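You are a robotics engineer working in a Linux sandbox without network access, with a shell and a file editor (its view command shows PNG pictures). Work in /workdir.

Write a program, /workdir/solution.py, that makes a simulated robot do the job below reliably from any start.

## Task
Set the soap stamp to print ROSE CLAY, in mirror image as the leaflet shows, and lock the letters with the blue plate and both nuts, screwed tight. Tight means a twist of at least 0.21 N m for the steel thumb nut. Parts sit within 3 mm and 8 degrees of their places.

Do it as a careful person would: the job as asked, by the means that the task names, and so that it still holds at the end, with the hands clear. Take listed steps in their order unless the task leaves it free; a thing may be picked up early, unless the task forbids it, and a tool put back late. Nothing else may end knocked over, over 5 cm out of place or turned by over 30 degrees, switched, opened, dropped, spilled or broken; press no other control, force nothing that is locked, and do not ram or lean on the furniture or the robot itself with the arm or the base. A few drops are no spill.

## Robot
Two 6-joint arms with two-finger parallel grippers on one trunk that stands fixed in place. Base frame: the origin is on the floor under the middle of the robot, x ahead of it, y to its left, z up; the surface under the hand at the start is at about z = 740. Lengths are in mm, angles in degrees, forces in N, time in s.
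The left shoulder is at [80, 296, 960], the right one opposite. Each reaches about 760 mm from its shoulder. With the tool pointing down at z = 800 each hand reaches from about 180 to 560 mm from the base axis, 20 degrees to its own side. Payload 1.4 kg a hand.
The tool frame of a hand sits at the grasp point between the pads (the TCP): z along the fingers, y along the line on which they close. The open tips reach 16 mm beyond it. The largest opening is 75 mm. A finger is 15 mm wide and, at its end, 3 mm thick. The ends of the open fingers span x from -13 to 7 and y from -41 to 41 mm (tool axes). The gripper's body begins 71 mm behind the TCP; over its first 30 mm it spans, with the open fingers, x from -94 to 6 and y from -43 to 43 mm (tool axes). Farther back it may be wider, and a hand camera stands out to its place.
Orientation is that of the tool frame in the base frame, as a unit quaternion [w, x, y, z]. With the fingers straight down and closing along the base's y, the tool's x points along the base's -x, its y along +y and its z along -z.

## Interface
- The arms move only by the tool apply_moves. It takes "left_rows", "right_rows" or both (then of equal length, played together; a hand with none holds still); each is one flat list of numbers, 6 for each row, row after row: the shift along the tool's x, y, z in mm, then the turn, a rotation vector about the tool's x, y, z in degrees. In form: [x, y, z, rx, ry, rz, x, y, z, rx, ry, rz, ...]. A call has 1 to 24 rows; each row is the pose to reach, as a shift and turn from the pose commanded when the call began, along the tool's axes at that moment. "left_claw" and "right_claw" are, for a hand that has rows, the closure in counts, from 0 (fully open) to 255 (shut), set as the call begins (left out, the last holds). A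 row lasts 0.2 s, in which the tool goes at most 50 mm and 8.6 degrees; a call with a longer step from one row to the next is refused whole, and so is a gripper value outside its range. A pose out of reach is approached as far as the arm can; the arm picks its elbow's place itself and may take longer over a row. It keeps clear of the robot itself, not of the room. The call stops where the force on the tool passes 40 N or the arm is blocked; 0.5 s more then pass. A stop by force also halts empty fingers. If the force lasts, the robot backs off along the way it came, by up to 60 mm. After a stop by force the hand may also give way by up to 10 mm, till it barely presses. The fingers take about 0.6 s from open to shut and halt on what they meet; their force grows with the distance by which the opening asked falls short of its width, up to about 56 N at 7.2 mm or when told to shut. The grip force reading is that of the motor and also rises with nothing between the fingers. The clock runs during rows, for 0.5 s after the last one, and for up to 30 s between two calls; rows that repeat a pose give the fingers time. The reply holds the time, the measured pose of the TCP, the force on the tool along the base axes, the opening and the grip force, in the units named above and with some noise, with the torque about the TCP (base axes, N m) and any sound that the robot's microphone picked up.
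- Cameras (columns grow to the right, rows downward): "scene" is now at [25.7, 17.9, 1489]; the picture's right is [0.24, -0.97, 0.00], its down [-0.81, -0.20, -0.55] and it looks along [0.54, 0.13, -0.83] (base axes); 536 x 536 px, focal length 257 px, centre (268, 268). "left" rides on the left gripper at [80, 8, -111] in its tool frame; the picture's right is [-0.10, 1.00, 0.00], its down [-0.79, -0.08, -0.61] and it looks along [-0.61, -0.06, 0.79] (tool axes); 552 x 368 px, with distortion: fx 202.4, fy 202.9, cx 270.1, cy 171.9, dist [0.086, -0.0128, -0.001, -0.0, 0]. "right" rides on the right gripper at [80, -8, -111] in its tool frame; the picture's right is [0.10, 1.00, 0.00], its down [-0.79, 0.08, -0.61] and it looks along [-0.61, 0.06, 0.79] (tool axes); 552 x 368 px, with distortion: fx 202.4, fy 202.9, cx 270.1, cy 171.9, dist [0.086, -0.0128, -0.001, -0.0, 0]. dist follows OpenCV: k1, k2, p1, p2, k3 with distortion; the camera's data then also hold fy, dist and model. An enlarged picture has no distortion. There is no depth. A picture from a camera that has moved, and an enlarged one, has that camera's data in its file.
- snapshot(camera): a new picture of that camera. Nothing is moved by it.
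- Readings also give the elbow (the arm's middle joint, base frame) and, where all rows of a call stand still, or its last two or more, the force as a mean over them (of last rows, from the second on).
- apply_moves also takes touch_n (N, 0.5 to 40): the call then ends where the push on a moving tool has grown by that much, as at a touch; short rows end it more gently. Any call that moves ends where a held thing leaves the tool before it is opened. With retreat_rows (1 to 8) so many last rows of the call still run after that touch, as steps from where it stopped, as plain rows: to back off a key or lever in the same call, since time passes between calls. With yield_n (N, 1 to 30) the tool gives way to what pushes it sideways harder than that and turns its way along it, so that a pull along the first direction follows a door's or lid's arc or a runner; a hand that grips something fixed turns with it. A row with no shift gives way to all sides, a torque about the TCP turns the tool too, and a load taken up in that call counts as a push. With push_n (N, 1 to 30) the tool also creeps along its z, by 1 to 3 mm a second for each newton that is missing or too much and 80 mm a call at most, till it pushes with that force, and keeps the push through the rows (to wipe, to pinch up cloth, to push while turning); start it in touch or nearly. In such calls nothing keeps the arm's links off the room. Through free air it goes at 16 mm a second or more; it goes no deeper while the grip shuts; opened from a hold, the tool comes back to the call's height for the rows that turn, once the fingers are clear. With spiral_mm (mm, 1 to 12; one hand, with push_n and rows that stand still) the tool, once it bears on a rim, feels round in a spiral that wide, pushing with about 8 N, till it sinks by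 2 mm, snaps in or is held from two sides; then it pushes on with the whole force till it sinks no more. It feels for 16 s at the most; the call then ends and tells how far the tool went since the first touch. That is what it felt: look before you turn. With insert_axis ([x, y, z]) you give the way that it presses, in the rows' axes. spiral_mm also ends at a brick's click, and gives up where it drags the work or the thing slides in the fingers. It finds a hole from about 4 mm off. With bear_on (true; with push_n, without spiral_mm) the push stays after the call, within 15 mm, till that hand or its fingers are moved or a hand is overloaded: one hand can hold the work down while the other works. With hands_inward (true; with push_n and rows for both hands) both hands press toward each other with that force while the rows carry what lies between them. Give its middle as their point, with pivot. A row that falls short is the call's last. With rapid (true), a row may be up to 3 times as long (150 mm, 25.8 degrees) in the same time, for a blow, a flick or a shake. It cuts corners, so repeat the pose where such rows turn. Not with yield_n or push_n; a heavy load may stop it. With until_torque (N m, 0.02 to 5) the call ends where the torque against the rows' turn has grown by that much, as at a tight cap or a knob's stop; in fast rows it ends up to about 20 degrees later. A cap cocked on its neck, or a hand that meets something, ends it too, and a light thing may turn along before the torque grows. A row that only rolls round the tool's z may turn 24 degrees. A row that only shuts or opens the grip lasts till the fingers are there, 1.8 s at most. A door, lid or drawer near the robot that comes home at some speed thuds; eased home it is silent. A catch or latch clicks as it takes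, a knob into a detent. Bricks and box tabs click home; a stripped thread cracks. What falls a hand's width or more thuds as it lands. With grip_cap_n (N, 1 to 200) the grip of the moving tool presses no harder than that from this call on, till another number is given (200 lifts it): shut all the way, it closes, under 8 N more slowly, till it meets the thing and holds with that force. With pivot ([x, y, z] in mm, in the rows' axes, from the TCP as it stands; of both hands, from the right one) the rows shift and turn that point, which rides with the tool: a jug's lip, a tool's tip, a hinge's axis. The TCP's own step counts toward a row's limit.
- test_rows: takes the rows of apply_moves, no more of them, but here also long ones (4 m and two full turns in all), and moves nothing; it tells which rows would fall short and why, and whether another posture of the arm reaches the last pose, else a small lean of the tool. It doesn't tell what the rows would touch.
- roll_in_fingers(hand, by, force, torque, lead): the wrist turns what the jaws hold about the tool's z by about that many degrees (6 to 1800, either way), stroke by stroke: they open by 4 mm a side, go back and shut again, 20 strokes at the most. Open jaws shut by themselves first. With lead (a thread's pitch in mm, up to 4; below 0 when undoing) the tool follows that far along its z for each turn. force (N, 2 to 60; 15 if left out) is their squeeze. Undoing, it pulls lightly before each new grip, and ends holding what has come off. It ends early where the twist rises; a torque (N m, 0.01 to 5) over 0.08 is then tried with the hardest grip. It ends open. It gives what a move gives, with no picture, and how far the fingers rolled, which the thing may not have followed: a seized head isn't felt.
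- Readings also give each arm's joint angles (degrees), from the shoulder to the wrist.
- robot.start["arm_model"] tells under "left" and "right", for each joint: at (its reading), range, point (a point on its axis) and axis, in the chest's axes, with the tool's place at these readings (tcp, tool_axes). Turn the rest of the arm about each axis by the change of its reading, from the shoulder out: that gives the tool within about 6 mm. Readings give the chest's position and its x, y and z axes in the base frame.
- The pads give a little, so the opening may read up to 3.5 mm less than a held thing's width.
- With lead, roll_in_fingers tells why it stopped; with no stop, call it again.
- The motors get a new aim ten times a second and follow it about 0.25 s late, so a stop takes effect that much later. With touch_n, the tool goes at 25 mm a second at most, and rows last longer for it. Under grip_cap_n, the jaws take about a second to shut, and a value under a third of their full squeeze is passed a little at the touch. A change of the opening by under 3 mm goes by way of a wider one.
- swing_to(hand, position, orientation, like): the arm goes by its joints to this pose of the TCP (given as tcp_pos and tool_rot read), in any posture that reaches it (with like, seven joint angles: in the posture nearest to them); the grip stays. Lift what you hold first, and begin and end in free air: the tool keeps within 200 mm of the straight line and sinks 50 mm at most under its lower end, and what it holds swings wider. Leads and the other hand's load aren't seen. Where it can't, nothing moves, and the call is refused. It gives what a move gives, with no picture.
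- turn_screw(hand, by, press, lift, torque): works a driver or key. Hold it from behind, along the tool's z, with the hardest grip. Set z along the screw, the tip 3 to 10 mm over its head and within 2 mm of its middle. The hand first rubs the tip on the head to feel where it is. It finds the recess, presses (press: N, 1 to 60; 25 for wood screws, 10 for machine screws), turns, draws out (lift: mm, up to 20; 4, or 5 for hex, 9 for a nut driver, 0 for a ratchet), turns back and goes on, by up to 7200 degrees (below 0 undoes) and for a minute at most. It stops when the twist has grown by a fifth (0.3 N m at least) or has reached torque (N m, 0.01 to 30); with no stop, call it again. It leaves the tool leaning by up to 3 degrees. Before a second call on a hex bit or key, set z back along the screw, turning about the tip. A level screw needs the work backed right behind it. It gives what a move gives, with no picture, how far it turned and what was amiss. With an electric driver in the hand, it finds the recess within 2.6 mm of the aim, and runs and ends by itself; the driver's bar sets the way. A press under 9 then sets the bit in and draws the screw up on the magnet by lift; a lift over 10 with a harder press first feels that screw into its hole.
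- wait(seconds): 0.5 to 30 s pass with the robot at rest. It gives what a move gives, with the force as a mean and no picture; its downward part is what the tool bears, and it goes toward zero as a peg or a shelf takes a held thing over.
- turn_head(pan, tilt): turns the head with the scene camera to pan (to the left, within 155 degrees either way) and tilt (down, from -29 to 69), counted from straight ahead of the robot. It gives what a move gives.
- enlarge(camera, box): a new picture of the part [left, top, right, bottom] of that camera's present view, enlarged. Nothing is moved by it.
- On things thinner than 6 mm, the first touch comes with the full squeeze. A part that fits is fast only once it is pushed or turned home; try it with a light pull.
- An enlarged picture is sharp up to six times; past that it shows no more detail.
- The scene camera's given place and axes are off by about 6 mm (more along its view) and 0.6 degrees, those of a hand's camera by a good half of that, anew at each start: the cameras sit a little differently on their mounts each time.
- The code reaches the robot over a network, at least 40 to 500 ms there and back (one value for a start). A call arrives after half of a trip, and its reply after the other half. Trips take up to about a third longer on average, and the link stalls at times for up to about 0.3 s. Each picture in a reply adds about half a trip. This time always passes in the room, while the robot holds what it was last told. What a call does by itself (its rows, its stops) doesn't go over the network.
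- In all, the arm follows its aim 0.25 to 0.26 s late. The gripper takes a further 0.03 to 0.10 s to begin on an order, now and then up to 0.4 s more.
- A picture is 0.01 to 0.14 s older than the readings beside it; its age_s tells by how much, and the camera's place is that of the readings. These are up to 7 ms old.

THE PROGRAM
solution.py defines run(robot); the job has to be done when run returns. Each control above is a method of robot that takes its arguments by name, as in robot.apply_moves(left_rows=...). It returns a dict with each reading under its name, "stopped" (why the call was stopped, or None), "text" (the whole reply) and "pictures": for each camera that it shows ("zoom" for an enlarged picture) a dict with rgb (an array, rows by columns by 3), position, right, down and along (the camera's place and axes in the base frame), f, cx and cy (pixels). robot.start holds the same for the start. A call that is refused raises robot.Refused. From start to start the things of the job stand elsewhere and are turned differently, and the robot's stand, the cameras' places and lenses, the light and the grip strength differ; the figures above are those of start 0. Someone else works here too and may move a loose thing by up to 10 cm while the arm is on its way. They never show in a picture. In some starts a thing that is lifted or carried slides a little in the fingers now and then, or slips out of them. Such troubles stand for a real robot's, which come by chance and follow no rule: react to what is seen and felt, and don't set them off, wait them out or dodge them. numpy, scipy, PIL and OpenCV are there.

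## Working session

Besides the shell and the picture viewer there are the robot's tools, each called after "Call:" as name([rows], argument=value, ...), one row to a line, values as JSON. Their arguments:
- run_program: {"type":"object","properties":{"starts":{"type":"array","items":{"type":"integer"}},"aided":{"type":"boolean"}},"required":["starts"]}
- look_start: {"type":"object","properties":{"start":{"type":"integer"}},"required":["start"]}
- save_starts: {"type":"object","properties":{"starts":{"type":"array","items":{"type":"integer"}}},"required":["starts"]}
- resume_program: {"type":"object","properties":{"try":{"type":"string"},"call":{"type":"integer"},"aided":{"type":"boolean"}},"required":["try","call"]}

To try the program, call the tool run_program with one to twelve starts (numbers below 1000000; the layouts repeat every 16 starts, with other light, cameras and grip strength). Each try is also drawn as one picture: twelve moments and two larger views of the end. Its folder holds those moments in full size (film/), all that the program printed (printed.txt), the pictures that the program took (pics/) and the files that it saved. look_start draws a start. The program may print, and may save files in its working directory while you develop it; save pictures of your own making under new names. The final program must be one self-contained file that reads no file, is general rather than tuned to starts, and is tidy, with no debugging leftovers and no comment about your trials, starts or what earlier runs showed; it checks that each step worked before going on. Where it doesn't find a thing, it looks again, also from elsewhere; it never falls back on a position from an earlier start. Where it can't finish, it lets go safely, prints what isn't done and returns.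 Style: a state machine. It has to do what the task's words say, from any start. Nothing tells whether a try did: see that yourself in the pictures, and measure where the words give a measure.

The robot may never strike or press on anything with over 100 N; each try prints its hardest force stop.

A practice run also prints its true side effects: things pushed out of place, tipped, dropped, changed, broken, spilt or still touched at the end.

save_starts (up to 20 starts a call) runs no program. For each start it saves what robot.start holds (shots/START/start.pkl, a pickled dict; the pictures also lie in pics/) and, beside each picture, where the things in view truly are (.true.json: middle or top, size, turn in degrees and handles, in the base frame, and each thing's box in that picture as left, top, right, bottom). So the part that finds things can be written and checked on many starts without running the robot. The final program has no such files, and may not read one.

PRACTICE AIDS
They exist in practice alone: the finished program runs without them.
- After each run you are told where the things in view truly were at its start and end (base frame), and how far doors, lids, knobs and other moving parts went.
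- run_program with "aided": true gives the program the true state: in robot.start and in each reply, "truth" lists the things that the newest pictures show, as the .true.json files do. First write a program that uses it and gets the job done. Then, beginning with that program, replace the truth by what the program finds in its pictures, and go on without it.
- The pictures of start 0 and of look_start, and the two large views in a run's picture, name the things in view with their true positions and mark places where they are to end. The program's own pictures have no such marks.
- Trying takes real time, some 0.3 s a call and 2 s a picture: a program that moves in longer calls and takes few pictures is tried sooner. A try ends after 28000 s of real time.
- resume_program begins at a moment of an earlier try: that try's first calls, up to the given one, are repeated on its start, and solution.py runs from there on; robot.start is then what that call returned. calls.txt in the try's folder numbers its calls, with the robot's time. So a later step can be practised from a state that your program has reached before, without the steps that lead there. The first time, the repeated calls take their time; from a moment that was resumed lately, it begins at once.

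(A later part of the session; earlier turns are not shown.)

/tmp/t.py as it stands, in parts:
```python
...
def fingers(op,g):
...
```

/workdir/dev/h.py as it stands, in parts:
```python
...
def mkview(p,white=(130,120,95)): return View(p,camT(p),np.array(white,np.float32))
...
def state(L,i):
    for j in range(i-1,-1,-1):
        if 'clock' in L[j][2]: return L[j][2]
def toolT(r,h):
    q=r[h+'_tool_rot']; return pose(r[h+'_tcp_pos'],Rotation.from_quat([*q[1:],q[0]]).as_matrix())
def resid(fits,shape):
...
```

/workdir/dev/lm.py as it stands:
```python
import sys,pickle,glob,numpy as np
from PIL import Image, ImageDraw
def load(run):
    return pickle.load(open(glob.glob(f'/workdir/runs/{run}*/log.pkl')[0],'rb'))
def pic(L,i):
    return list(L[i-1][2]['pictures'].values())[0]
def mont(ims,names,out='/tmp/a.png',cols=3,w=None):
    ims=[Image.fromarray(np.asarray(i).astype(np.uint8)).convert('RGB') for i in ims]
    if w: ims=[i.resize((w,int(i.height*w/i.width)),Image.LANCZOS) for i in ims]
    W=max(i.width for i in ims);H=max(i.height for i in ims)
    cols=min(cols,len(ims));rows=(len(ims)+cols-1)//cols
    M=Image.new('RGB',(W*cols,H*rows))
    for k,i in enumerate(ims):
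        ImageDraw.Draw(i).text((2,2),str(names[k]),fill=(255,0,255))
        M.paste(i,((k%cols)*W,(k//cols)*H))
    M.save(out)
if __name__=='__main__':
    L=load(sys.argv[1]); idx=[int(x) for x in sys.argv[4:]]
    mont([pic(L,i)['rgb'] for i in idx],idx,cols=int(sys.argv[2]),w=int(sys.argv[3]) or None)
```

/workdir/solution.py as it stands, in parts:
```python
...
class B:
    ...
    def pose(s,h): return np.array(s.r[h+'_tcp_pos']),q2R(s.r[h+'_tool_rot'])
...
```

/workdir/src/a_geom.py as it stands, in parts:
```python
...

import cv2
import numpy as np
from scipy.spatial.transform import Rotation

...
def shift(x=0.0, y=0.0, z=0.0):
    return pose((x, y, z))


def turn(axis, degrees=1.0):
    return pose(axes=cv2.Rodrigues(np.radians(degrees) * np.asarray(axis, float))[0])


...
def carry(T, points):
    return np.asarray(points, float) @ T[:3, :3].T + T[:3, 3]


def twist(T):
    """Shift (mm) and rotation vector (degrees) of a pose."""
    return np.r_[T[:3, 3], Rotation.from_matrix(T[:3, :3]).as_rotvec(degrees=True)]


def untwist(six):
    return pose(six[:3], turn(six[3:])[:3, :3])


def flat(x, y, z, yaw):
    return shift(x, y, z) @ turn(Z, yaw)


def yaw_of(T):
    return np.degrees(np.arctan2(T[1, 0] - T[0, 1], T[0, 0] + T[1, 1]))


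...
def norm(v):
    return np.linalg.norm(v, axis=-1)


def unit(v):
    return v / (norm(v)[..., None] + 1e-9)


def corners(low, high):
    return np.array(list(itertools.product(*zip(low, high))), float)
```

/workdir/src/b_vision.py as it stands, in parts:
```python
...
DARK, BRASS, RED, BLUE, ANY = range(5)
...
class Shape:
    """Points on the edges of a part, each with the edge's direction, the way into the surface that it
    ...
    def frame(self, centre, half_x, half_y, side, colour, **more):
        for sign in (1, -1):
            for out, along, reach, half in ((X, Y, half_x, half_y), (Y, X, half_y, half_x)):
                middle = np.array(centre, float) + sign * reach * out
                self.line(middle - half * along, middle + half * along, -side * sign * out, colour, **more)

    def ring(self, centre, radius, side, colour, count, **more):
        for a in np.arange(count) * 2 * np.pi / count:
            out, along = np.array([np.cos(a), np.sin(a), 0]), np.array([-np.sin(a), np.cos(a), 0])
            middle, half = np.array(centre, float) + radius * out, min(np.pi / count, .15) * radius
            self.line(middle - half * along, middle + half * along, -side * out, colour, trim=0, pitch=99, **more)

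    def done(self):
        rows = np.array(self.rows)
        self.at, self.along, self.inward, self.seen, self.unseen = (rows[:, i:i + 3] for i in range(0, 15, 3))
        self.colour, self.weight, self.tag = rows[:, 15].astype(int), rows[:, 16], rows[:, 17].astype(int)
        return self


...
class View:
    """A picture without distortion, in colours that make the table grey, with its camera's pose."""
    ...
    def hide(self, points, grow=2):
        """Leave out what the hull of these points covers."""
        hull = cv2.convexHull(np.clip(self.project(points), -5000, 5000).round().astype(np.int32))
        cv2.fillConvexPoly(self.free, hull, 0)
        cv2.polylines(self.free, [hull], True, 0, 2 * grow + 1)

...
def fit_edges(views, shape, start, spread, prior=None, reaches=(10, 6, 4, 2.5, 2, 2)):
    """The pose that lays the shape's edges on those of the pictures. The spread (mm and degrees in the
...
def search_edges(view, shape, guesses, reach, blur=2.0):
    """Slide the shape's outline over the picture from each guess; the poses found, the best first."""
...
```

View /tmp/a.png

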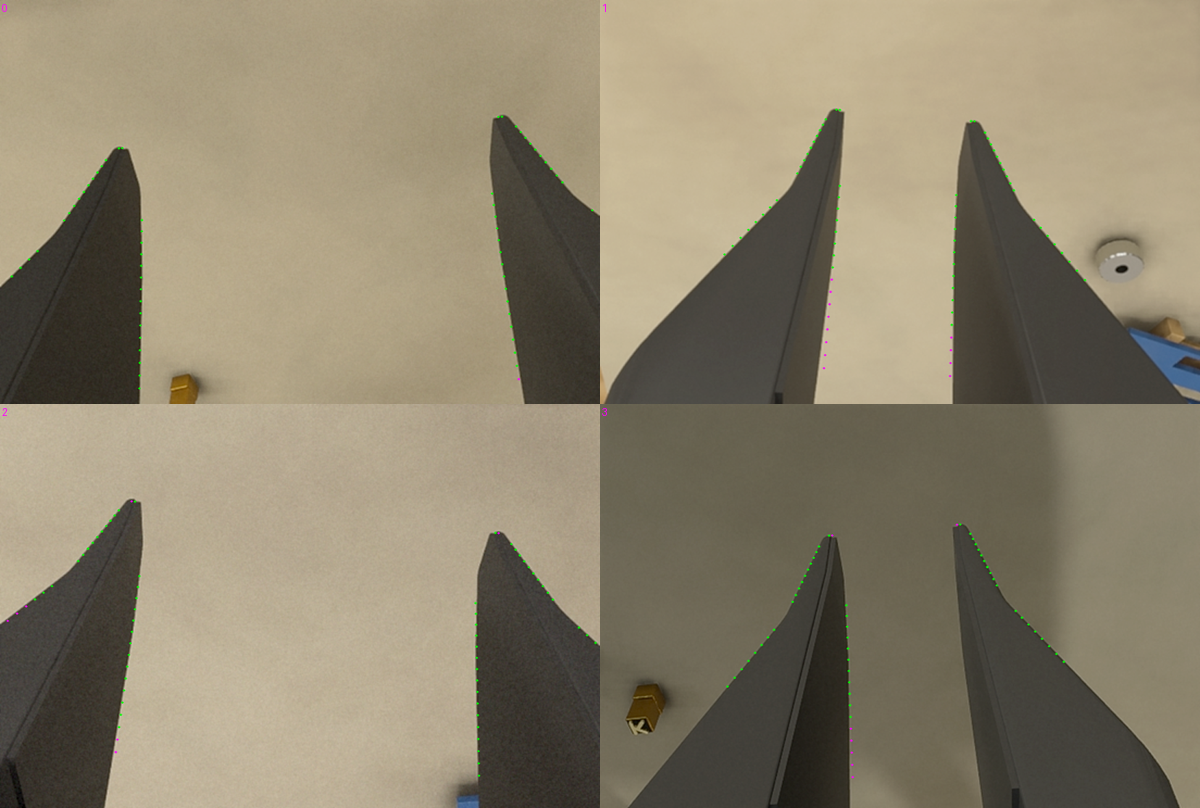

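```bash
cd /workdir; python3 - <<'EOF'
s=open('src/b_vision.py').read()
s=s.replace("""        self.colour, self.weight, self.tag =""","""        self.colour, self.weight, self.tag =""")
open('src/b_vision.py','w').write(s)
EOF
cat > src/c_parts.py <<'EOF'


# ---------------------------------------------------------------- the parts
# Each part's frame has its origin in the middle of its underside. The holder's red strip lies at its -y.

TABLE = 740.0
HOLDER_TOP, POCKET_DEPTH, STUD_X, STUD_TOP = 24.0, 12.0, 72.0, 37.0
BLOCK_TOP, PLATE_TOP, NUT_TOP, REST_TOP = 30.0, 6.0, 18.0, 16.0
POCKETS = {letter: np.array([28.5 - 19.0 * i, y]) for word, y in (('ROSE', 17.0), ('CLAY', -17.0))
           for i, letter in enumerate(word)}


def holder_shape():
    s, z = Shape(), HOLDER_TOP
    for centre in POCKETS.values():
        for out, along, reach, half in ((X, Y, 7.3, 9.3), (Y, X, 9.3, 7.3)):
            for side in (out, -out):
                for flare, drop, view in ((0.0, 0.7, dict(seen=-side)), (0.45, 0.0, dict(unseen=-side))):
                    middle = np.r_[centre, z - drop] + (reach + flare) * side
                    s.line(middle - half * along, middle + half * along, -side, DARK, pitch=4, tag=10+(drop>0), **view)
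    for a in (1, -1):
        s.line((a * 92, -38, z), (a * 92, 38, z), -a * X, ANY, pitch=4, tag=1)
        s.line((a * 92, -38, z), (a * 33, -38, z), Y, ANY, pitch=5, tag=2)
        s.line((a * 30, -32, z + 2), (a * 30, -38, z + 2), -a * X, RED, unseen=a * X, tag=30)
    s.line((-92, 38, z), (92, 38, z), -Y, ANY, pitch=5, tag=3)
    s.line((-30, -32, z + 2), (30, -32, z + 2), -Y, RED, unseen=Y, tag=31)
    s.line((-30, -32, z), (30, -32, z), Z, RED, seen=Y, tag=33)
    s.line((-30, -38, z + 2), (30, -38, z + 2), Y, RED, unseen=-Y, tag=32)
    return s.done()


def block_shape():
    s, fine, half, foot, neck, step = Shape(), dict(pitch=1.5, trim=1.0), 6.9, 8.95, 6.9, 11.5
    s.frame((0, 0, BLOCK_TOP), 6.52, 6.52, 1, DARK, tag=1, **fine)
    for a in (1, -1):
        s.line((a * half, -foot, .2), (a * half, foot, .2), Z, BRASS, seen=a * X, tag=2, **fine)
        s.line((-half, a * foot, .2), (half, a * foot, .2), Z, BRASS, seen=a * Y, tag=3, **fine)
        for b in (1, -1):
            for wide, low, high in ((foot, 0, step), (neck, step + 5, BLOCK_TOP)):
                ends = (a * half, b * wide, low), (a * half, b * wide, high)
                s.line(*ends, -b * Y, BRASS, seen=a * X, unseen=b * Y, tag=5+(low>0), **fine)
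                s.line(*ends, -a * X, BRASS, seen=b * Y, unseen=a * X, tag=7+(low>0), **fine)
    return s.done()


def plate_shape():
    s, z = Shape(), PLATE_TOP
    for a in (1, -1):
        for height, view, into_x, into_y in ((z, 'unseen', -a * X, -a * Y), (0.4, 'seen', Z, Z)):
            s.line((a * 88, -29, height), (a * 88, 29, height), into_x, BLUE, pitch=4, tag=1+10*(height<1), **{view: a * X})
            s.line((-88, a * 29, height), (88, a * 29, height), into_y, BLUE, pitch=4, tag=2+10*(height<1), **{view: a * Y})
        s.frame((0, a * 17, z), 37, 7.45, -1, BLUE, pitch=4, tag=3)
        s.ring((a * STUD_X, 0, z), 4.65, -1, BLUE, 12, tag=4)
    return s.done()


def nut_shape():
    s = Shape()
    s.ring((0, 0, NUT_TOP), 13.7, 1, ANY, 40, tag=1)
    s.ring((0, 0, NUT_TOP), 4.41, -1, ANY, 20, tag=2)
    return s.done()


def finger_shape(opening):
    """The fingers as the hand's camera sees them, in the tool's frame."""
    s, h = Shape(), opening / 2
    for a in (1, -1):
        s.line((6, a * (h + 3.27), 13), (6, a * (h + 7.01), -8), -a * Y, DARK, seen=X, pitch=2, trim=0)
        s.line((6, a * (h + 8.83), -14), (6, a * (h + 15.47), -30), -a * Y, DARK, seen=X, pitch=2, trim=0)
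        s.line((-9.5, a * h, 13), (-25, a * h, -9), a * Y, DARK, seen=-a * Y, pitch=3, trim=0)
        s.line((6, a * (h + .6), 16), (6, a * (h + 2), 16), -Z, DARK, seen=X, pitch=.7, trim=0, weight=4)
    return s.done()


def finger_hulls(opening):
    """Convex pieces of the two fingers, in the tool's frame."""
    cuts = [[(x, y, z) for x in (back, 6.5) for y in (opening / 2, opening / 2 + thick)]
            for z, back, thick in ((16, -5, 3), (-10, -27, 7.5), (-45, -55, 21), (-71, -94, 24))]
    return [np.array(a + b) * (1, side, 1) for a, b in zip(cuts, cuts[1:]) for side in (1, -1)]


SHAPES = {'holder': holder_shape(), 'block': block_shape(), 'plate': plate_shape(), 'nut': nut_shape()}
EOF
cat > src/d_arm.py <<'EOF'


# ---------------------------------------------------------------- kinematics

JOINT_LIMITS = np.array([[-148, 173], [-88, 118], [24, 175], [-88, 88], [2, 178], [-118, 118]], float)
UPPER_ARM, FOREARM, FOREARM_BEND = 264.0, np.hypot(245, 60), np.degrees(np.arctan2(60, 245))
WRIST_LINK, TCP_IN_WRIST = 74.0, np.array([44.0, 0.0, 166.3])


def forward(side, q):
    """The tool's pose at these joint angles; side is 1 for the left arm and -1 for the right one."""
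    return (shift(60, 300 * side, 960) @ turn(Z, -side * q[0]) @ shift(x=20) @ turn(Y, q[1]) @ shift(z=UPPER_ARM)
            @ turn(Y, q[2] - 90) @ shift(245, 0, 60) @ turn(Y, q[3] + 90) @ shift(z=WRIST_LINK)
            @ turn(X, side * (90 - q[4])) @ turn(Z, -side * q[5]) @ shift(*TCP_IN_WRIST))


def joints_for(side, T):
    """Joint angles for a tool pose, or None where it lies too far away."""
    wrist = T[:3, 3] - T[:3, :3] @ TCP_IN_WRIST - (60, 300 * side, 960)
    azimuth = np.arctan2(wrist[1], wrist[0])
    out, across = np.array([np.cos(azimuth), np.sin(azimuth), 0]), np.array([-np.sin(azimuth), np.cos(azimuth), 0])
    along = T[:3, 2]
    lean, pitch = np.arcsin(np.clip(along @ across, -1, 1)), np.arctan2(-along[2], along @ out)
    ahead, up = wrist @ out - WRIST_LINK * np.cos(pitch) - 20, wrist[2] + WRIST_LINK * np.sin(pitch)
    span = np.hypot(ahead, up)
    if not 20 < span < UPPER_ARM + FOREARM:
        return None
    shoulder = np.arctan2(ahead, up) - np.arccos((UPPER_ARM ** 2 + span ** 2 - FOREARM ** 2) / (2 * UPPER_ARM * span))
    elbow = np.arccos((span ** 2 - UPPER_ARM ** 2 - FOREARM ** 2) / (2 * UPPER_ARM * FOREARM)) + np.radians(FOREARM_BEND)
    unrolled = -(out * np.sin(pitch) + Z * np.cos(pitch))
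    roll = np.arctan2(T[:3, 0] @ np.cross(along, unrolled), T[:3, 0] @ unrolled)
    return np.degrees([-side * azimuth, shoulder, elbow, pitch - shoulder - elbow + np.pi / 2,
                       np.pi / 2 + side * lean, -side * roll])


def joint_room(side, T):
    """How many degrees the nearest joint is from its end at this pose; below zero when out of reach."""
    q = joints_for(side, T)
    return -99.0 if q is None else min((q - JOINT_LIMITS[:, 0]).min(), (JOINT_LIMITS[:, 1] - q).min())


def downward(yaw, tilt=0.0):
    """Fingers down, closing across the heading yaw, and leaning so that they point that way by tilt."""
    return turn(Z, yaw) @ turn(Y, 180 - tilt)


def between(A, B, share):
    step = twist(inv(A) @ B)
    return A @ untwist(step * share)


# ---------------------------------------------------------------- an arm

class Link:
    """The robot's controls together with the latest readings."""

    def __init__(self, robot):
        self.robot, self.readings = robot, robot.start

    def __call__(self, control, **arguments):
        reply = getattr(self.robot, control)(**arguments)
        LOG.append((control, arguments, reply))  # DEV
        if 'clock' in reply:
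            self.readings = reply
        return reply


def camera_pose(picture):
    u, _, v = np.linalg.svd(np.c_[picture['right'], picture['down'], picture['along']])
    return pose(picture['position'], u @ v)


def table_colour(picture):
    """The commonest bright, slightly warm colour of a picture."""
    rgb = np.asarray(picture['rgb'], np.float32)[::3, ::3].reshape(-1, 3)
    bright = rgb[rgb.sum(1) > 0.75 * np.percentile(rgb.sum(1), 75)]
    bright = bright[bright.max(1) < 250] if (bright.max(1) < 250).sum() > 50 else bright
    return np.median(bright / bright.mean(1, keepdims=True), 0) * np.median(bright.mean(1))


class Arm:
    """One arm. Its poses are true ones: the readings put right by what its camera has seen."""

    def __init__(self, link, name):
        self.link, self.name, self.side = link, name, 1 if name == 'left' else -1
        picture = link.robot.start['pictures'][name]
        self.lens = picture['f'], np.array([picture['cx'], picture['cy']]), np.array(picture['rgb'].shape[1::-1])
        self.mount = inv(self.reading) @ camera_pose(picture)
        self.white = table_colour(picture)
        self.aim = self.reading
        self.sightings = []
        self.weights = None

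    def read(self, what):
        return self.link.readings[f'{self.name}_{what}']

    @property
    def reading(self):
        w, x, y, z = self.read('tool_rot')
        return pose(self.read('tcp_pos'), Rotation.from_quat([x, y, z, w]).as_matrix())

    @property
    def opening(self):
        return self.read('opening')

    @property
    def joints(self):
        return np.delete(self.read('joint angles'), 2)

    def error_at(self, T):
        return self.sightings[-1] if self.sightings else np.zeros(6)

    def true_pose(self, reading):
        error = self.error_at(reading)
        return pose(reading[:3, 3] + error[:3], turn(error[3:])[:3, :3] @ reading[:3, :3])

    def reading_for(self, T):
        reading = T
        for _ in range(2):
            error = self.error_at(reading)
            reading = pose(T[:3, 3] - error[:3], turn(-error[3:])[:3, :3] @ T[:3, :3])
        return reading

    @property
    def tool(self):
        return self.true_pose(self.reading)

    def learn(self, tool):
        """Take note that the tool truly is at this pose now."""
        reading = self.reading
        self.sightings.append(np.r_[tool[:3, 3] - reading[:3, 3], twist(tool @ inv(reading))[3:]])

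    def play(self, aims, opening=None, **options):
        """Run through these aims (in terms of the readings), one row each."""
        if opening is not None:
            options[f'{self.name}_claw'] = int(round(np.clip(255 * (1 - opening / 75), 0, 255)))
        calls = -(-len(aims) // 24)
        for part in np.array_split(np.arange(len(aims)), calls):
            rows = [float(v) for i in part for v in twist(inv(self.aim) @ aims[i])]
            reply = self.link('apply_moves', **{f'{self.name}_rows': rows}, **options)
            self.aim = aims[part[-1]]
            trace(self, reply)  # DEV
            if reply['stopped'] or 'push_n' in options:
                self.aim = self.reading
                break
        return reply

    def line(self, start, end, step=45.0):
        size = twist(inv(start) @ end)
        count = int(max(1, np.ceil(norm(size[:3]) / step), np.ceil(norm(size[3:]) / 8.0)))
        return [between(start, end, (i + 1) / count) for i in range(count)]

    def arc(self, start, end):
        """Rows from one pose to another by way of the joints, never lower than the straight line."""
        a, b = joints_for(self.side, start), joints_for(self.side, end)
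        if a is None or b is None:
            return self.line(start, end)
        fine = [forward(self.side, a + (b - a) * s) for s in np.linspace(0, 1, 121)]
        for T, z in zip(fine, np.linspace(start[2, 3], end[2, 3], 121)):
            T[2, 3] = z if z > T[2, 3] or joint_room(self.side, pose([*T[:2, 3], z], T[:3, :3])) > 0 else T[2, 3]
        sizes = np.array([twist(inv(A) @ B) for A, B in zip(fine, fine[1:])])
        effort = np.r_[0, np.cumsum(np.maximum(norm(sizes[:, :3]) / 44, norm(sizes[:, 3:]) / 7.7))]
        count = int(np.ceil(effort[-1] + 1e-6))
        at = np.interp(np.arange(1, count) * effort[-1] / count, effort, np.arange(121))
        return [between(fine[int(i)], fine[int(i) + 1], i % 1) for i in at] + [end]

    def move(self, T, step=45.0, rest=1, **options):
        end = self.reading_for(T)
        return self.play(self.line(self.aim, end, step) + [end] * rest, **options)

    def travel(self, T, height, rest=2, **options):
        """Up to this height, across and down to the pose."""
        end = self.reading_for(T)
        above = [shift(z=max(0.0, height - self.true_pose(P)[2, 3])) @ P for P in (self.aim, end)]
        aims = self.line(self.aim, above[0]) + [above[0]] if above[0][2, 3] > self.aim[2, 3] + 1 else []
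        aims += self.arc(above[0], above[1])
        if above[1][2, 3] > end[2, 3] + 1:
            aims += [above[1]] + self.line(above[1], end)
        return self.play(aims + [end] * rest, **options)

    def grip(self, opening, rest=3, **options):
        return self.play([self.aim] * rest, opening, **options)

    def look(self, points, margin=8, hide_fingers=True):
        """An enlarged picture of the place where these points lie."""
        f, centre, size = self.lens
        seen = carry(inv(self.tool @ self.mount), points)
        pixels = f * seen[:, :2] / np.maximum(seen[:, 2:], 30) + centre
        low, high = np.maximum(pixels.min(0) - margin, 0), np.minimum(pixels.max(0) + margin, size)
        half = np.clip(((high - low) / size).max(), 1 / 6, 0.9) * size / 2
        middle = np.clip((low + high) / 2, half, size - half)
        box = [int(v) for v in np.r_[middle - half, middle + half].round()]
        picture = self.link('enlarge', camera=self.name, box=box)['pictures']['zoom']
        view = View(picture, self.tool @ self.mount, self.white)
        for hull in finger_hulls(self.opening) if hide_fingers else []:
            view.hide(carry(self.tool, hull))
        return view

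    def find_fingers(self):
        """Put right where the camera sits on the hand, by its picture of the open fingers."""
        shape, tool = finger_shape(self.opening), self.tool
        view = self.look(carry(tool, shape.at), 14, hide_fingers=False)
        sight = self.mount[:3, 2]
        found = search_edges(view, shape, [tool @ shift(*(sight * d)) for d in range(-10, 7, 2)], 45)
        fit = fit_edges([view], shape, found[0][1], [8, 8, 8, .05, .05, .05], prior=tool)
        if fit.support > 0.6:
            self.mount = inv(fit.T) @ view.camera
        say('fingers', self.name, twist(inv(tool) @ fit.T), fit.support)  # DEV
        return fit.support > 0.6
EOF
cat > dev/devhead.py <<'EOF'
import pickle, traceback, time as _time
LOG=[]
np.set_printoptions(precision=2,suppress=True,linewidth=250)
def say(*a): print(len(LOG),*[round(float(x),2) if isinstance(x,(float,np.floating)) else x for x in a])
def trace(arm,r):
    k=LOG[-1][1]; h=arm.name
    e=arm.reading; opt={a:b for a,b in k.items() if 'rows' not in a}
    extra={a:b for a,b in r.items() if a not in arm.link.robot.start and a not in ('truth',) and 'mean force' not in a and 'joints allow' not in a}
    say(f"  {r['clock']:.1f}s {h[0]} n{len(k.get(h+'_rows',[]))//6}",opt,arm.tool[:3,3].round(1),'err',(e[:3,3]-arm.aim[:3,3]).round(1),twist(e@inv(arm.aim))[3:].round(1),'F',np.round(r.get(h+'_mean force',r[h+'_ft_force']),1),'op',r[h+'_opening'],r['stopped'] or '',extra or '')
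def dump():
    for _,_,r in LOG:
        for p in r.get('pictures',{}).values():
            if 'rgb' in p: p['jpg']=cv2.imencode('.jpg',np.ascontiguousarray(p.pop('rgb')),[cv2.IMWRITE_JPEG_QUALITY,97,cv2.IMWRITE_JPEG_SAMPLING_FACTOR,cv2.IMWRITE_JPEG_SAMPLING_FACTOR_444])[1].tobytes()
    pickle.dump(LOG,open('log.pkl','wb')); print('\n'*3000)
EOF
python3 - <<'EOF'
s=open('/workdir/dev/lm.py').read()
s=s.replace("""    return list(L[i-1][2]['pictures'].values())[0]""","""    import cv2
    p=list(L[i-1][2]['pictures'].values())[0]
    return p if 'rgb' in p else {**p,'rgb':cv2.imdecode(np.frombuffer(p['jpg'],np.uint8),1)}""")
open('/workdir/dev/lm.py','w').write(s)
EOF
cat > dev/mkexp.sh <<'EOF'
cd /workdir; cat src/a_*.py dev/devhead.py src/[b-d]_*.py dev/exptools.py dev/exp.py > solution.py
EOF
cat > dev/exptools.py <<'EOF'

def tr(link,name,k=0):
    for _,_,r in LOG[::-1]+[(0,0,link.robot.start)]:
        ts=[t for t in r.get('truth',[]) if t['name']==name]
        if ts: return ts[k]
def trT(link,name,k=0):
    t=tr(link,name,k); return flat(*t['centre'][:2],t['foot_top_z'][0],t['yaw'])
BOX={'holder':corners((-92,-38,10),(92,38,26)),'block':corners((-9,-9,0),(9,9,31)),'plate':corners((-88,-29,0),(88,29,6)),'nut':corners((-15,-15,0),(15,15,18))}
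def see(arm,kind,T,learn=True,wide=25,hide=(),pts=None):
    v=arm.look(carry(T,BOX[kind] if pts is None else pts),wide if kind in('block','nut') else 5); S=SHAPES[kind]
    for h in hide: v.hide(h)
    ray=unit(T[:3,3]-v.camera[:3,3])
    g=search_edges(v,S,[shift(*(ray*d))@T@turn(Z,a) for a in (-3,0,3) for d in (-8,0,8)],wide*v.f/202,2.5)
    f=fit_edges([v],S,g[0][1],[15]*3+[4]*3); say('see',kind,f.support,f.count,twist(inv(T)@f.T))
    if learn: arm.learn(T@inv(f.T)@arm.tool); say('   error',arm.sightings[-1])
    return f,v
def held(arm,kind,G):
    T=arm.tool@G; v=arm.look(carry(T,BOX[kind]),3); S=SHAPES[kind]
    g=search_edges(v,S,[T],25,2.); f=fit_edges([v],S,g[0][1],[5]*3+[3]*3); say('held',kind,f.support,f.count,twist(inv(T)@f.T))
    return inv(arm.tool)@f.T
def run(robot):
    link=Link(robot)
    try: exp(link,Arm(link,'left'),Arm(link,'right'))
    except Exception: traceback.print_exc(file=__import__('sys').stdout)
    finally: dump()
EOF
cat > dev/exp.py <<'EOF'
def exp(link,L,R):
    R.travel(shift(250,-480,960)@downward(0),950)
    L.find_fingers()
    H=trT(link,'stamp holder'); y=yaw_of(H)
    # touch the holder's top with shut fingers
    T=H@shift(-50,0,HOLDER_TOP+16)@downward(180)
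    L.travel(shift(z=25)@T,850,opening=0); see(L,'holder',H)
    L.move(shift(z=8)@T); see(L,'holder',H,wide=8)
    r=L.move(shift(z=-8)@T,step=1.5,touch_n=4); print(r['text'][-500:]); see(L,'holder',H,wide=8); say('tool in holder',(inv(H)@L.tool)[:3,3])
    L.move(shift(z=25)@T,rest=3); L.move(shift(z=25)@T,rest=3)
    # pinch the webs of one row and lift
    T=H@shift(0,17,HOLDER_TOP+16-7)@downward(-90,15)@shift(x=1)
    L.travel(shift(z=20)@T,820,opening=14); see(L,'holder',H,wide=8)
    L.move(shift(z=11)@T,rest=2); see(L,'holder',H,wide=8); say('off',twist(inv(T)@L.tool))
    L.move(T,step=3,touch_n=10); L.grip(0); see(L,'holder',H,wide=8,learn=False)
    L.move(shift(z=25)@T,step=8,rest=5); say(tr(link,'stamp holder')); link('wait',seconds=1); say(link.readings['text'][:250])
    see(L,'holder',shift(z=22)@H,learn=False,wide=10)
    T2=shift(-60,-110,0)@T
    L.move(shift(z=25)@T2,step=20,rest=3); link('snapshot',camera='scene'); say(tr(link,'stamp holder'))
    L.move(T2,step=5,rest=3); L.grip(14); L.move(shift(z=80)@T2)
    link('snapshot',camera='scene'); say(tr(link,'stamp holder'))
EOF
sh dev/mkexp.sh; python3 - <<'EOF'
exec(open('/workdir/solution.py').read())
for side in (1,-1):
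    q=np.array([20,40,80,40,70,30.]); print(joints_for(side,forward(side,q)))
H=flat(360,149,740,162)
print(joints_for(1,H@shift(-50,0,HOLDER_TOP+16)@downward(180)),joints_for(1,H@shift(0,17,HOLDER_TOP+16-7)@downward(-90,15)))
EOF
```

```text
[20. 40. 80. 40. 70. 30.]
[20. 40. 80. 40. 70. 30.]
[24.81 45.79 87.36 46.85 90.    6.81] [ 29.65  30.72 114.82  37.56 104.68 102.05]
```

Call:
run_program(starts=[1], aided=true)

```text
start 1: the program ran to its end; ended at 32 s after 26 calls; force stops 0; side effects: none; picture: runs/009_start1/film.png
truly, at the start (base frame, mm): stamp holder middle [360.0, 149.0, 759.0], turned 162.0 degrees; letter r block middle [666.0, 161.0, 755.0], turned -1.0 degrees; letter o block middle [571.0, 173.0, 755.0], turned 37.0 degrees; letter s block middle [533.0, 85.0, 755.0], turned -53.0 degrees; letter e block middle [547.0, 352.0, 755.0], turned -78.0 degrees; letter c block middle [491.0, 158.0, 755.0], turned -85.0 degrees; letter l block middle [618.0, 52.0, 755.0], turned -103.0 degrees; letter a block middle [491.0, 21.0, 755.0], turned -171.0 degrees; letter y block middle [591.0, 131.0, 755.0], turned -169.0 degrees; keeper plate middle [489.0, -146.0, 759.0], turned -113.0 degrees; steel thumb nut middle [626.0, 10.0, 749.0], turned -102.0 degrees; steel thumb nut middle [645.0, -84.0, 749.0], turned 116.0 degrees; plate rest middle [489.0, -146.0, 748.0], turned -113.0 degrees; letter k block middle [468.0, 345.0, 755.0], turned -90.0 degrees; letter t block middle [598.0, 345.0, 755.0], turned -90.0 degrees
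truly, at the end (base frame, mm): stamp holder middle [326.0, 96.0, 759.0], turned 162.0 degrees; letter r block middle [666.0, 161.0, 755.0], turned -1.0 degrees; letter o block middle [571.0, 173.0, 755.0], turned 37.0 degrees; letter s block middle [533.0, 85.0, 755.0], turned -53.0 degrees; letter e block middle [547.0, 352.0, 755.0], turned -78.0 degrees; letter c block middle [491.0, 158.0, 755.0], turned -85.0 degrees; letter l block middle [618.0, 52.0, 755.0], turned -103.0 degrees; letter a block middle [491.0, 21.0, 755.0], turned -171.0 degrees; letter y block middle [591.0, 131.0, 755.0], turned -169.0 degrees; keeper plate middle [489.0, -146.0, 759.0], turned -113.0 degrees; steel thumb nut middle [626.0, 10.0, 749.0], turned -102.0 degrees; steel thumb nut middle [645.0, -84.0, 749.0], turned 116.0 degrees; plate rest middle [489.0, -146.0, 748.0], turned -113.0 degrees; letter k block middle [468.0, 345.0, 755.0], turned -90.0 degrees; letter t block middle [598.0, 345.0, 755.0], turned -90.0 degrees
```

```bash
cd /workdir; grep -v '^ *$' $(ls -d runs/* | tail -1)/printed.txt | cut -c1-260
```

```text
1   3.0s r n12 {} [ 251.3 -480.5  957.8] err [ 1.3 -0.5 -2.2] [-0.3  0.3 -0.1] F [ 2.6 -2.   1. ] op 75.1  
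2 fingers left [ 2.24 -4.74 -5.67 -0.01  0.    0.01] 0.94
3   5.5s l n8 {'left_claw': 255} [409.2 133.2 805.9] err [ 1.6 -0.3  0.9] [-0.1  0.   0.3] F [0.6 0.  1.1] op 0.0  
4 see holder 0.77 170 [ 1.41 -0.9  -0.04  0.79 -2.26 -0.81]
4    error [-1.5  -0.66  2.07  0.06 -2.4   0.81]
5   6.8s l n2 {} [407.7 132.9 788.1] err [ 0.2 -0.6  0.1] [-0.   0.1  0.2] F [-1.6  0.8  0.8] op 0.0  
6 see holder 0.77 165 [ 0.67 -1.14  0.52  0.21  0.03  0.41]
6    error [-1.37 -2.47  1.51  0.25 -2.43  0.4 ]
7   8.8s l n12 {'touch_n': 4} [407.6 131.8 783.3] err [ 0.1 -1.7 11.3] [ 0.3 -0.  -0.3] F [ 1.  -0.7 -0.8] op 0.0 stopped in row 6 (left hand): the force on the tool changed by as much as was asked; the commanded pose now lies on the row's line, as far along a
 0.0]
right_opening: 75.1
right_grip_force: 0.1
right_joint angles: [-37.2, 5.5, 0.0, 103.9, 70.6, 90.5, -37.1]
right_elbow: [96.0, -326.9, 1223.0]
left joints allow a turn about the tool's z of: [130.0, -110.0]
chest position: [-0.0, -0.0, 960.1]
chest axes: [[1.0, 0.0, 0.0], [0.0, 1.0, 0.0], [0.0, 0.0, 1.0]]
head pan, tilt: [2.7, 60.0]
stopped in row 6 (left hand): the force on the tool changed by as much as was asked; the commanded pose now lies on the row's line, as far along as the tool got
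8 see holder 0.75 166 [-0.13  0.43  0.07 -0.1   0.02 -0.08]
8    error [-1.3  -1.89  1.43  0.17 -2.38  0.48]
8 tool in holder [-50.49   1.04  43.23]
9   10.3s l n4 {} [406.6 132.8 804.8] err [-1.  -0.7 -0.2] [-0.1  0.2 -0.2] F [ 0.4 -0.4 -1.7] op 0.0  
10   11.8s l n4 {} [406.6 132.8 804.8] err [-1.  -0.7 -0.2] [-0.1  0.2 -0.2] F [ 0.6 -0.2 -0.8] op 0.0  
11   16.0s l n18 {'left_claw': 207} [355.  132.5 796. ] err [0.5 0.6 3.3] [-0.5  0.  -0. ] F [-0.6  0.9  1. ] op 13.9  
12 see holder 0.88 198 [ 1.49 -0.11 -1.33 -0.52 -0.23 -0.05]
12    error [ 0.04 -1.9   2.92 -0.39 -2.44  0.54]
13   17.4s l n3 {} [355.  132.  787.9] err [0.6 0.1 4.2] [-0.4 -0.2  0.1] F [-0.6  0.5  1.9] op 13.9  
14 see holder 0.89 186 [-0.23 -0.37  0.2   0.06  0.08  0.05]
14    error [-0.26 -2.24  2.71 -0.31 -2.38  0.49]
14 off [ -3.72  -0.35 -14.5    0.17   0.25  -0.1 ]
15   19.1s l n5 {'touch_n': 10} [355.8 131.5 778.7] err [ 1.4 -0.5  6. ] [-0.3 -0.1  0.2] F [-0.1  0.   1.3] op 13.9  
16   20.5s l n3 {'left_claw': 255} [354.4 131.9 778.8] err [-0.  -0.1  6.1] [-0.5  0.   0.2] F [ 1.3 -1.3  1.7] op 3.8  
17 see holder 0.89 167 [ 0.3  -0.51 -0.38  0.06  0.48 -0.15]
18   23.1s l n9 {} [353.3 132.2 779.7] err [ -1.1   0.2 -18. ] [-0.3  0.3  0.2] F [  1.2  -0.3 -14.6] op 3.8  
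18 {'name': 'stamp holder', 'centre': [360.0, 149.0, 759.0], 'size': [184.0, 76.0, 37.0], 'yaw': 162.0, 'tilt': 0, 'foot_top_z': [740.0, 777.0]}
19 clock: 24.6
left_tcp_pos: [353.6, 134.4, 777.0]
left_tool_rot: [0.087, -0.579, 0.806, 0.09]
left_ft_force: [0.8, -0.3, -13.1]
left_mean force: [1.06, -0.44, -13.63]
left_wrist_torque: [-0.05, 0.03, -0.04]
left_opening: 3.8
left_grip_force: 57.9
left_
20 see holder 0.33 117 [-4.33 -3.21  4.31  0.41  0.95  2.86]
21   26.8s l n10 {} [315.8  75.1 782.1] err [ 21.4  53.1 -15.6] [ 7.6 -2.   0.9] F [ 4.9  5.8 -9.2] op 3.8  {'left hand out of reach, approached as far as the arm can': 'row 7 (row 7: joint 6 at its end (1 is at the shoulder); short by 18.0 mm and 0.0 degrees)
22 {'name': 'stamp holder', 'centre': [326.0, 96.0, 759.0], 'size': [184.0, 76.0, 37.0], 'yaw': 162.0, 'tilt': 0, 'foot_top_z': [740.0, 777.0]}
23   29.4s l n9 {} [316.6  73.8 780.9] err [22.2 51.8  8.2] [ 7.4 -2.2  1. ] F [4.7 6.6 5.2] op 3.8  
24   30.7s l n3 {'left_claw': 207} [314.7  70.5 780.4] err [20.3 48.5  7.7] [ 6.6 -1.7  0.9] F [3.  6.4 4.6] op 14.5  
25   31.9s l n3 {} [306.8  37.4 854.1] err [12.4 15.4  1.4] [-0.  -0.6 -0.4] F [ 1.3 -0.4  0.5] op 13.9  
26 {'name': 'stamp holder', 'centre': [326.0, 96.0, 759.0], 'size': [184.0, 76.0, 37.0], 'yaw': 162.0, 'tilt': 0, 'foot_top_z': [740.0, 777.0]}
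```

```bash
cd /workdir; python3 - <<'EOF'
s=open('src/c_parts.py').read()
a=s.index("    for a in (1, -1):\n        s.line((6, a"); b=s.index("    return s.done()",a)
s=s[:a]+'''    for a in (1, -1):
        s.line((6.8, a * (h + 3.27), 9.6), (6.8, a * (h + 7.01), -11.4), -a * Y, DARK, seen=X, pitch=2, trim=0)
        s.line((6.8, a * (h + 8.83), -17.4), (6.8, a * (h + 15.47), -33.4), -a * Y, DARK, seen=X, pitch=2, trim=0)
        s.line((-8.7, a * h, 9.6), (-24.2, a * h, -12.4), a * Y, DARK, seen=-a * Y, pitch=3, trim=0)
        s.line((6.8, a * (h + .6), 12.6), (6.8, a * (h + 2), 12.6), -Z, DARK, seen=X, pitch=.7, trim=0, weight=4)
'''+s[b:]
s=s.replace("for x in (back, 6.5)","for x in (back, 7)").replace("((16, -5, 3), (-10, -27, 7.5), (-45, -55, 21), (-71, -94, 24))","((15, -6, 3), (-13, -26, 7.5), (-48, -55, 22), (-71, -94, 24))")
open('src/c_parts.py','w').write(s)
EOF
cat > /tmp/t.py <<'EOF'
exec(open('/workdir/dev/h.py').read())
L=load('004'); S=SHAPES['holder']; H=flat(360,149,740,162); T=H@untwist(np.array([3.2,-4.7,1.8,1.1,-2,-.8])); fits=[]
for i in [23]+list(range(25,48,2)):
    v=mkview(pic(L,i)); f=fit_edges([v],S,T,[20]*3+[10]*3); T=f.T; st=state(L,i); rd=toolT(st,'left'); fits.append(f)
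    tt=H@inv(f.T)@rd
    print(i,'read',rd[:3,3],'true',tt[:3,3],'diff',tt[:3,3]-rd[:3,3],twist(H@inv(f.T))[3:],st['left_joint angles'])
print(resid(fits,S))
EOF
python3 /tmp/t.py
```

```text
23 read [358.7 149.8 801.8] true [358.9  143.94 798.17] diff [ 0.2  -5.86 -3.63] [-0.63 -1.9   0.73] [34.0, 27.6, 0.0, 113.2, 39.1, 90.1, -73.9]
25 read [359.7 150.1 801.5] true [359.87 143.96 798.12] diff [ 0.17 -6.14 -3.38] [-0.62 -1.96  0.66] [33.8, 27.8, 0.0, 113.0, 39.2, 90.1, -74.1]
27 read [359.6 149.8 801.6] true [359.8  143.61 798.21] diff [ 0.2  -6.19 -3.39] [-0.59 -1.94  0.63] [33.9, 27.8, 0.0, 113.0, 39.2, 90.1, -74.1]
29 read [361.5 148.8 801. ] true [361.53 142.29 797.38] diff [ 0.03 -6.51 -3.62] [-0.61 -1.94  0.59] [33.8, 28.2, 0.0, 112.4, 39.3, 90.1, -74.1]
31 read [361.5 148.8 801. ] true [361.6  142.27 797.38] diff [ 0.1  -6.53 -3.62] [-0.59 -1.87  0.58] [33.8, 28.2, 0.0, 112.4, 39.3, 90.1, -74.1]
33 read [361.2 148.4 800.9] true [361.46 142.29 797.37] diff [ 0.26 -6.11 -3.53] [-0.59 -1.92  0.67] [33.9, 28.2, 0.0, 112.5, 39.2, 90.1, -74.1]
35 read [360.2 148.7 800.7] true [360.75 142.99 797.02] diff [ 0.55 -5.71 -3.68] [-0.59 -1.88  0.67] [34.0, 28.2, 0.0, 112.6, 39.3, 90.1, -74.1]
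37 read [359.6 149.7 799.7] true [359.87 143.55 796.09] diff [ 0.27 -6.15 -3.61] [-0.6  -1.98  0.63] [33.9, 28.2, 0.0, 112.8, 39.2, 90.1, -74.1]
39 read [360.  150.2 799.6] true [359.84 143.5  795.86] diff [-0.16 -6.7  -3.74] [-0.58 -1.93  0.48] [33.8, 28.2, 0.0, 112.9, 39.2, 90.1, -74.2]
41 read [359.3 151.  798.9] true [358.97 144.15 795.38] diff [-0.33 -6.85 -3.52] [-0.56 -1.94  0.48] [33.8, 28.2, 0.0, 113.1, 39.0, 90.1, -74.3]
43 read [359.3 151.  798.9] true [359.   144.15 795.37] diff [-0.3  -6.85 -3.53] [-0.56 -1.93  0.46] [33.8, 28.2, 0.0, 113.1, 39.0, 90.1, -74.3]
45 read [358.9 150.5 798.9] true [358.86 144.16 795.28] diff [-0.04 -6.34 -3.62] [-0.56 -1.9   0.6 ] [33.9, 28.2, 0.0, 113.1, 39.0, 90.1, -74.3]
47 read [359.2 149.6 799.4] true [359.62 143.77 795.65] diff [ 0.42 -5.83 -3.75] [-0.59 -1.93  0.67] [34.0, 28.2, 0.0, 113.0, 39.1, 90.1, -74.1]
{3: (-0.01, 0.09, 283), 10: (0.05, 0.16, 583), 11: (-0.12, 0.23, 597), 31: (-0.01, 0.02, 141)}
```

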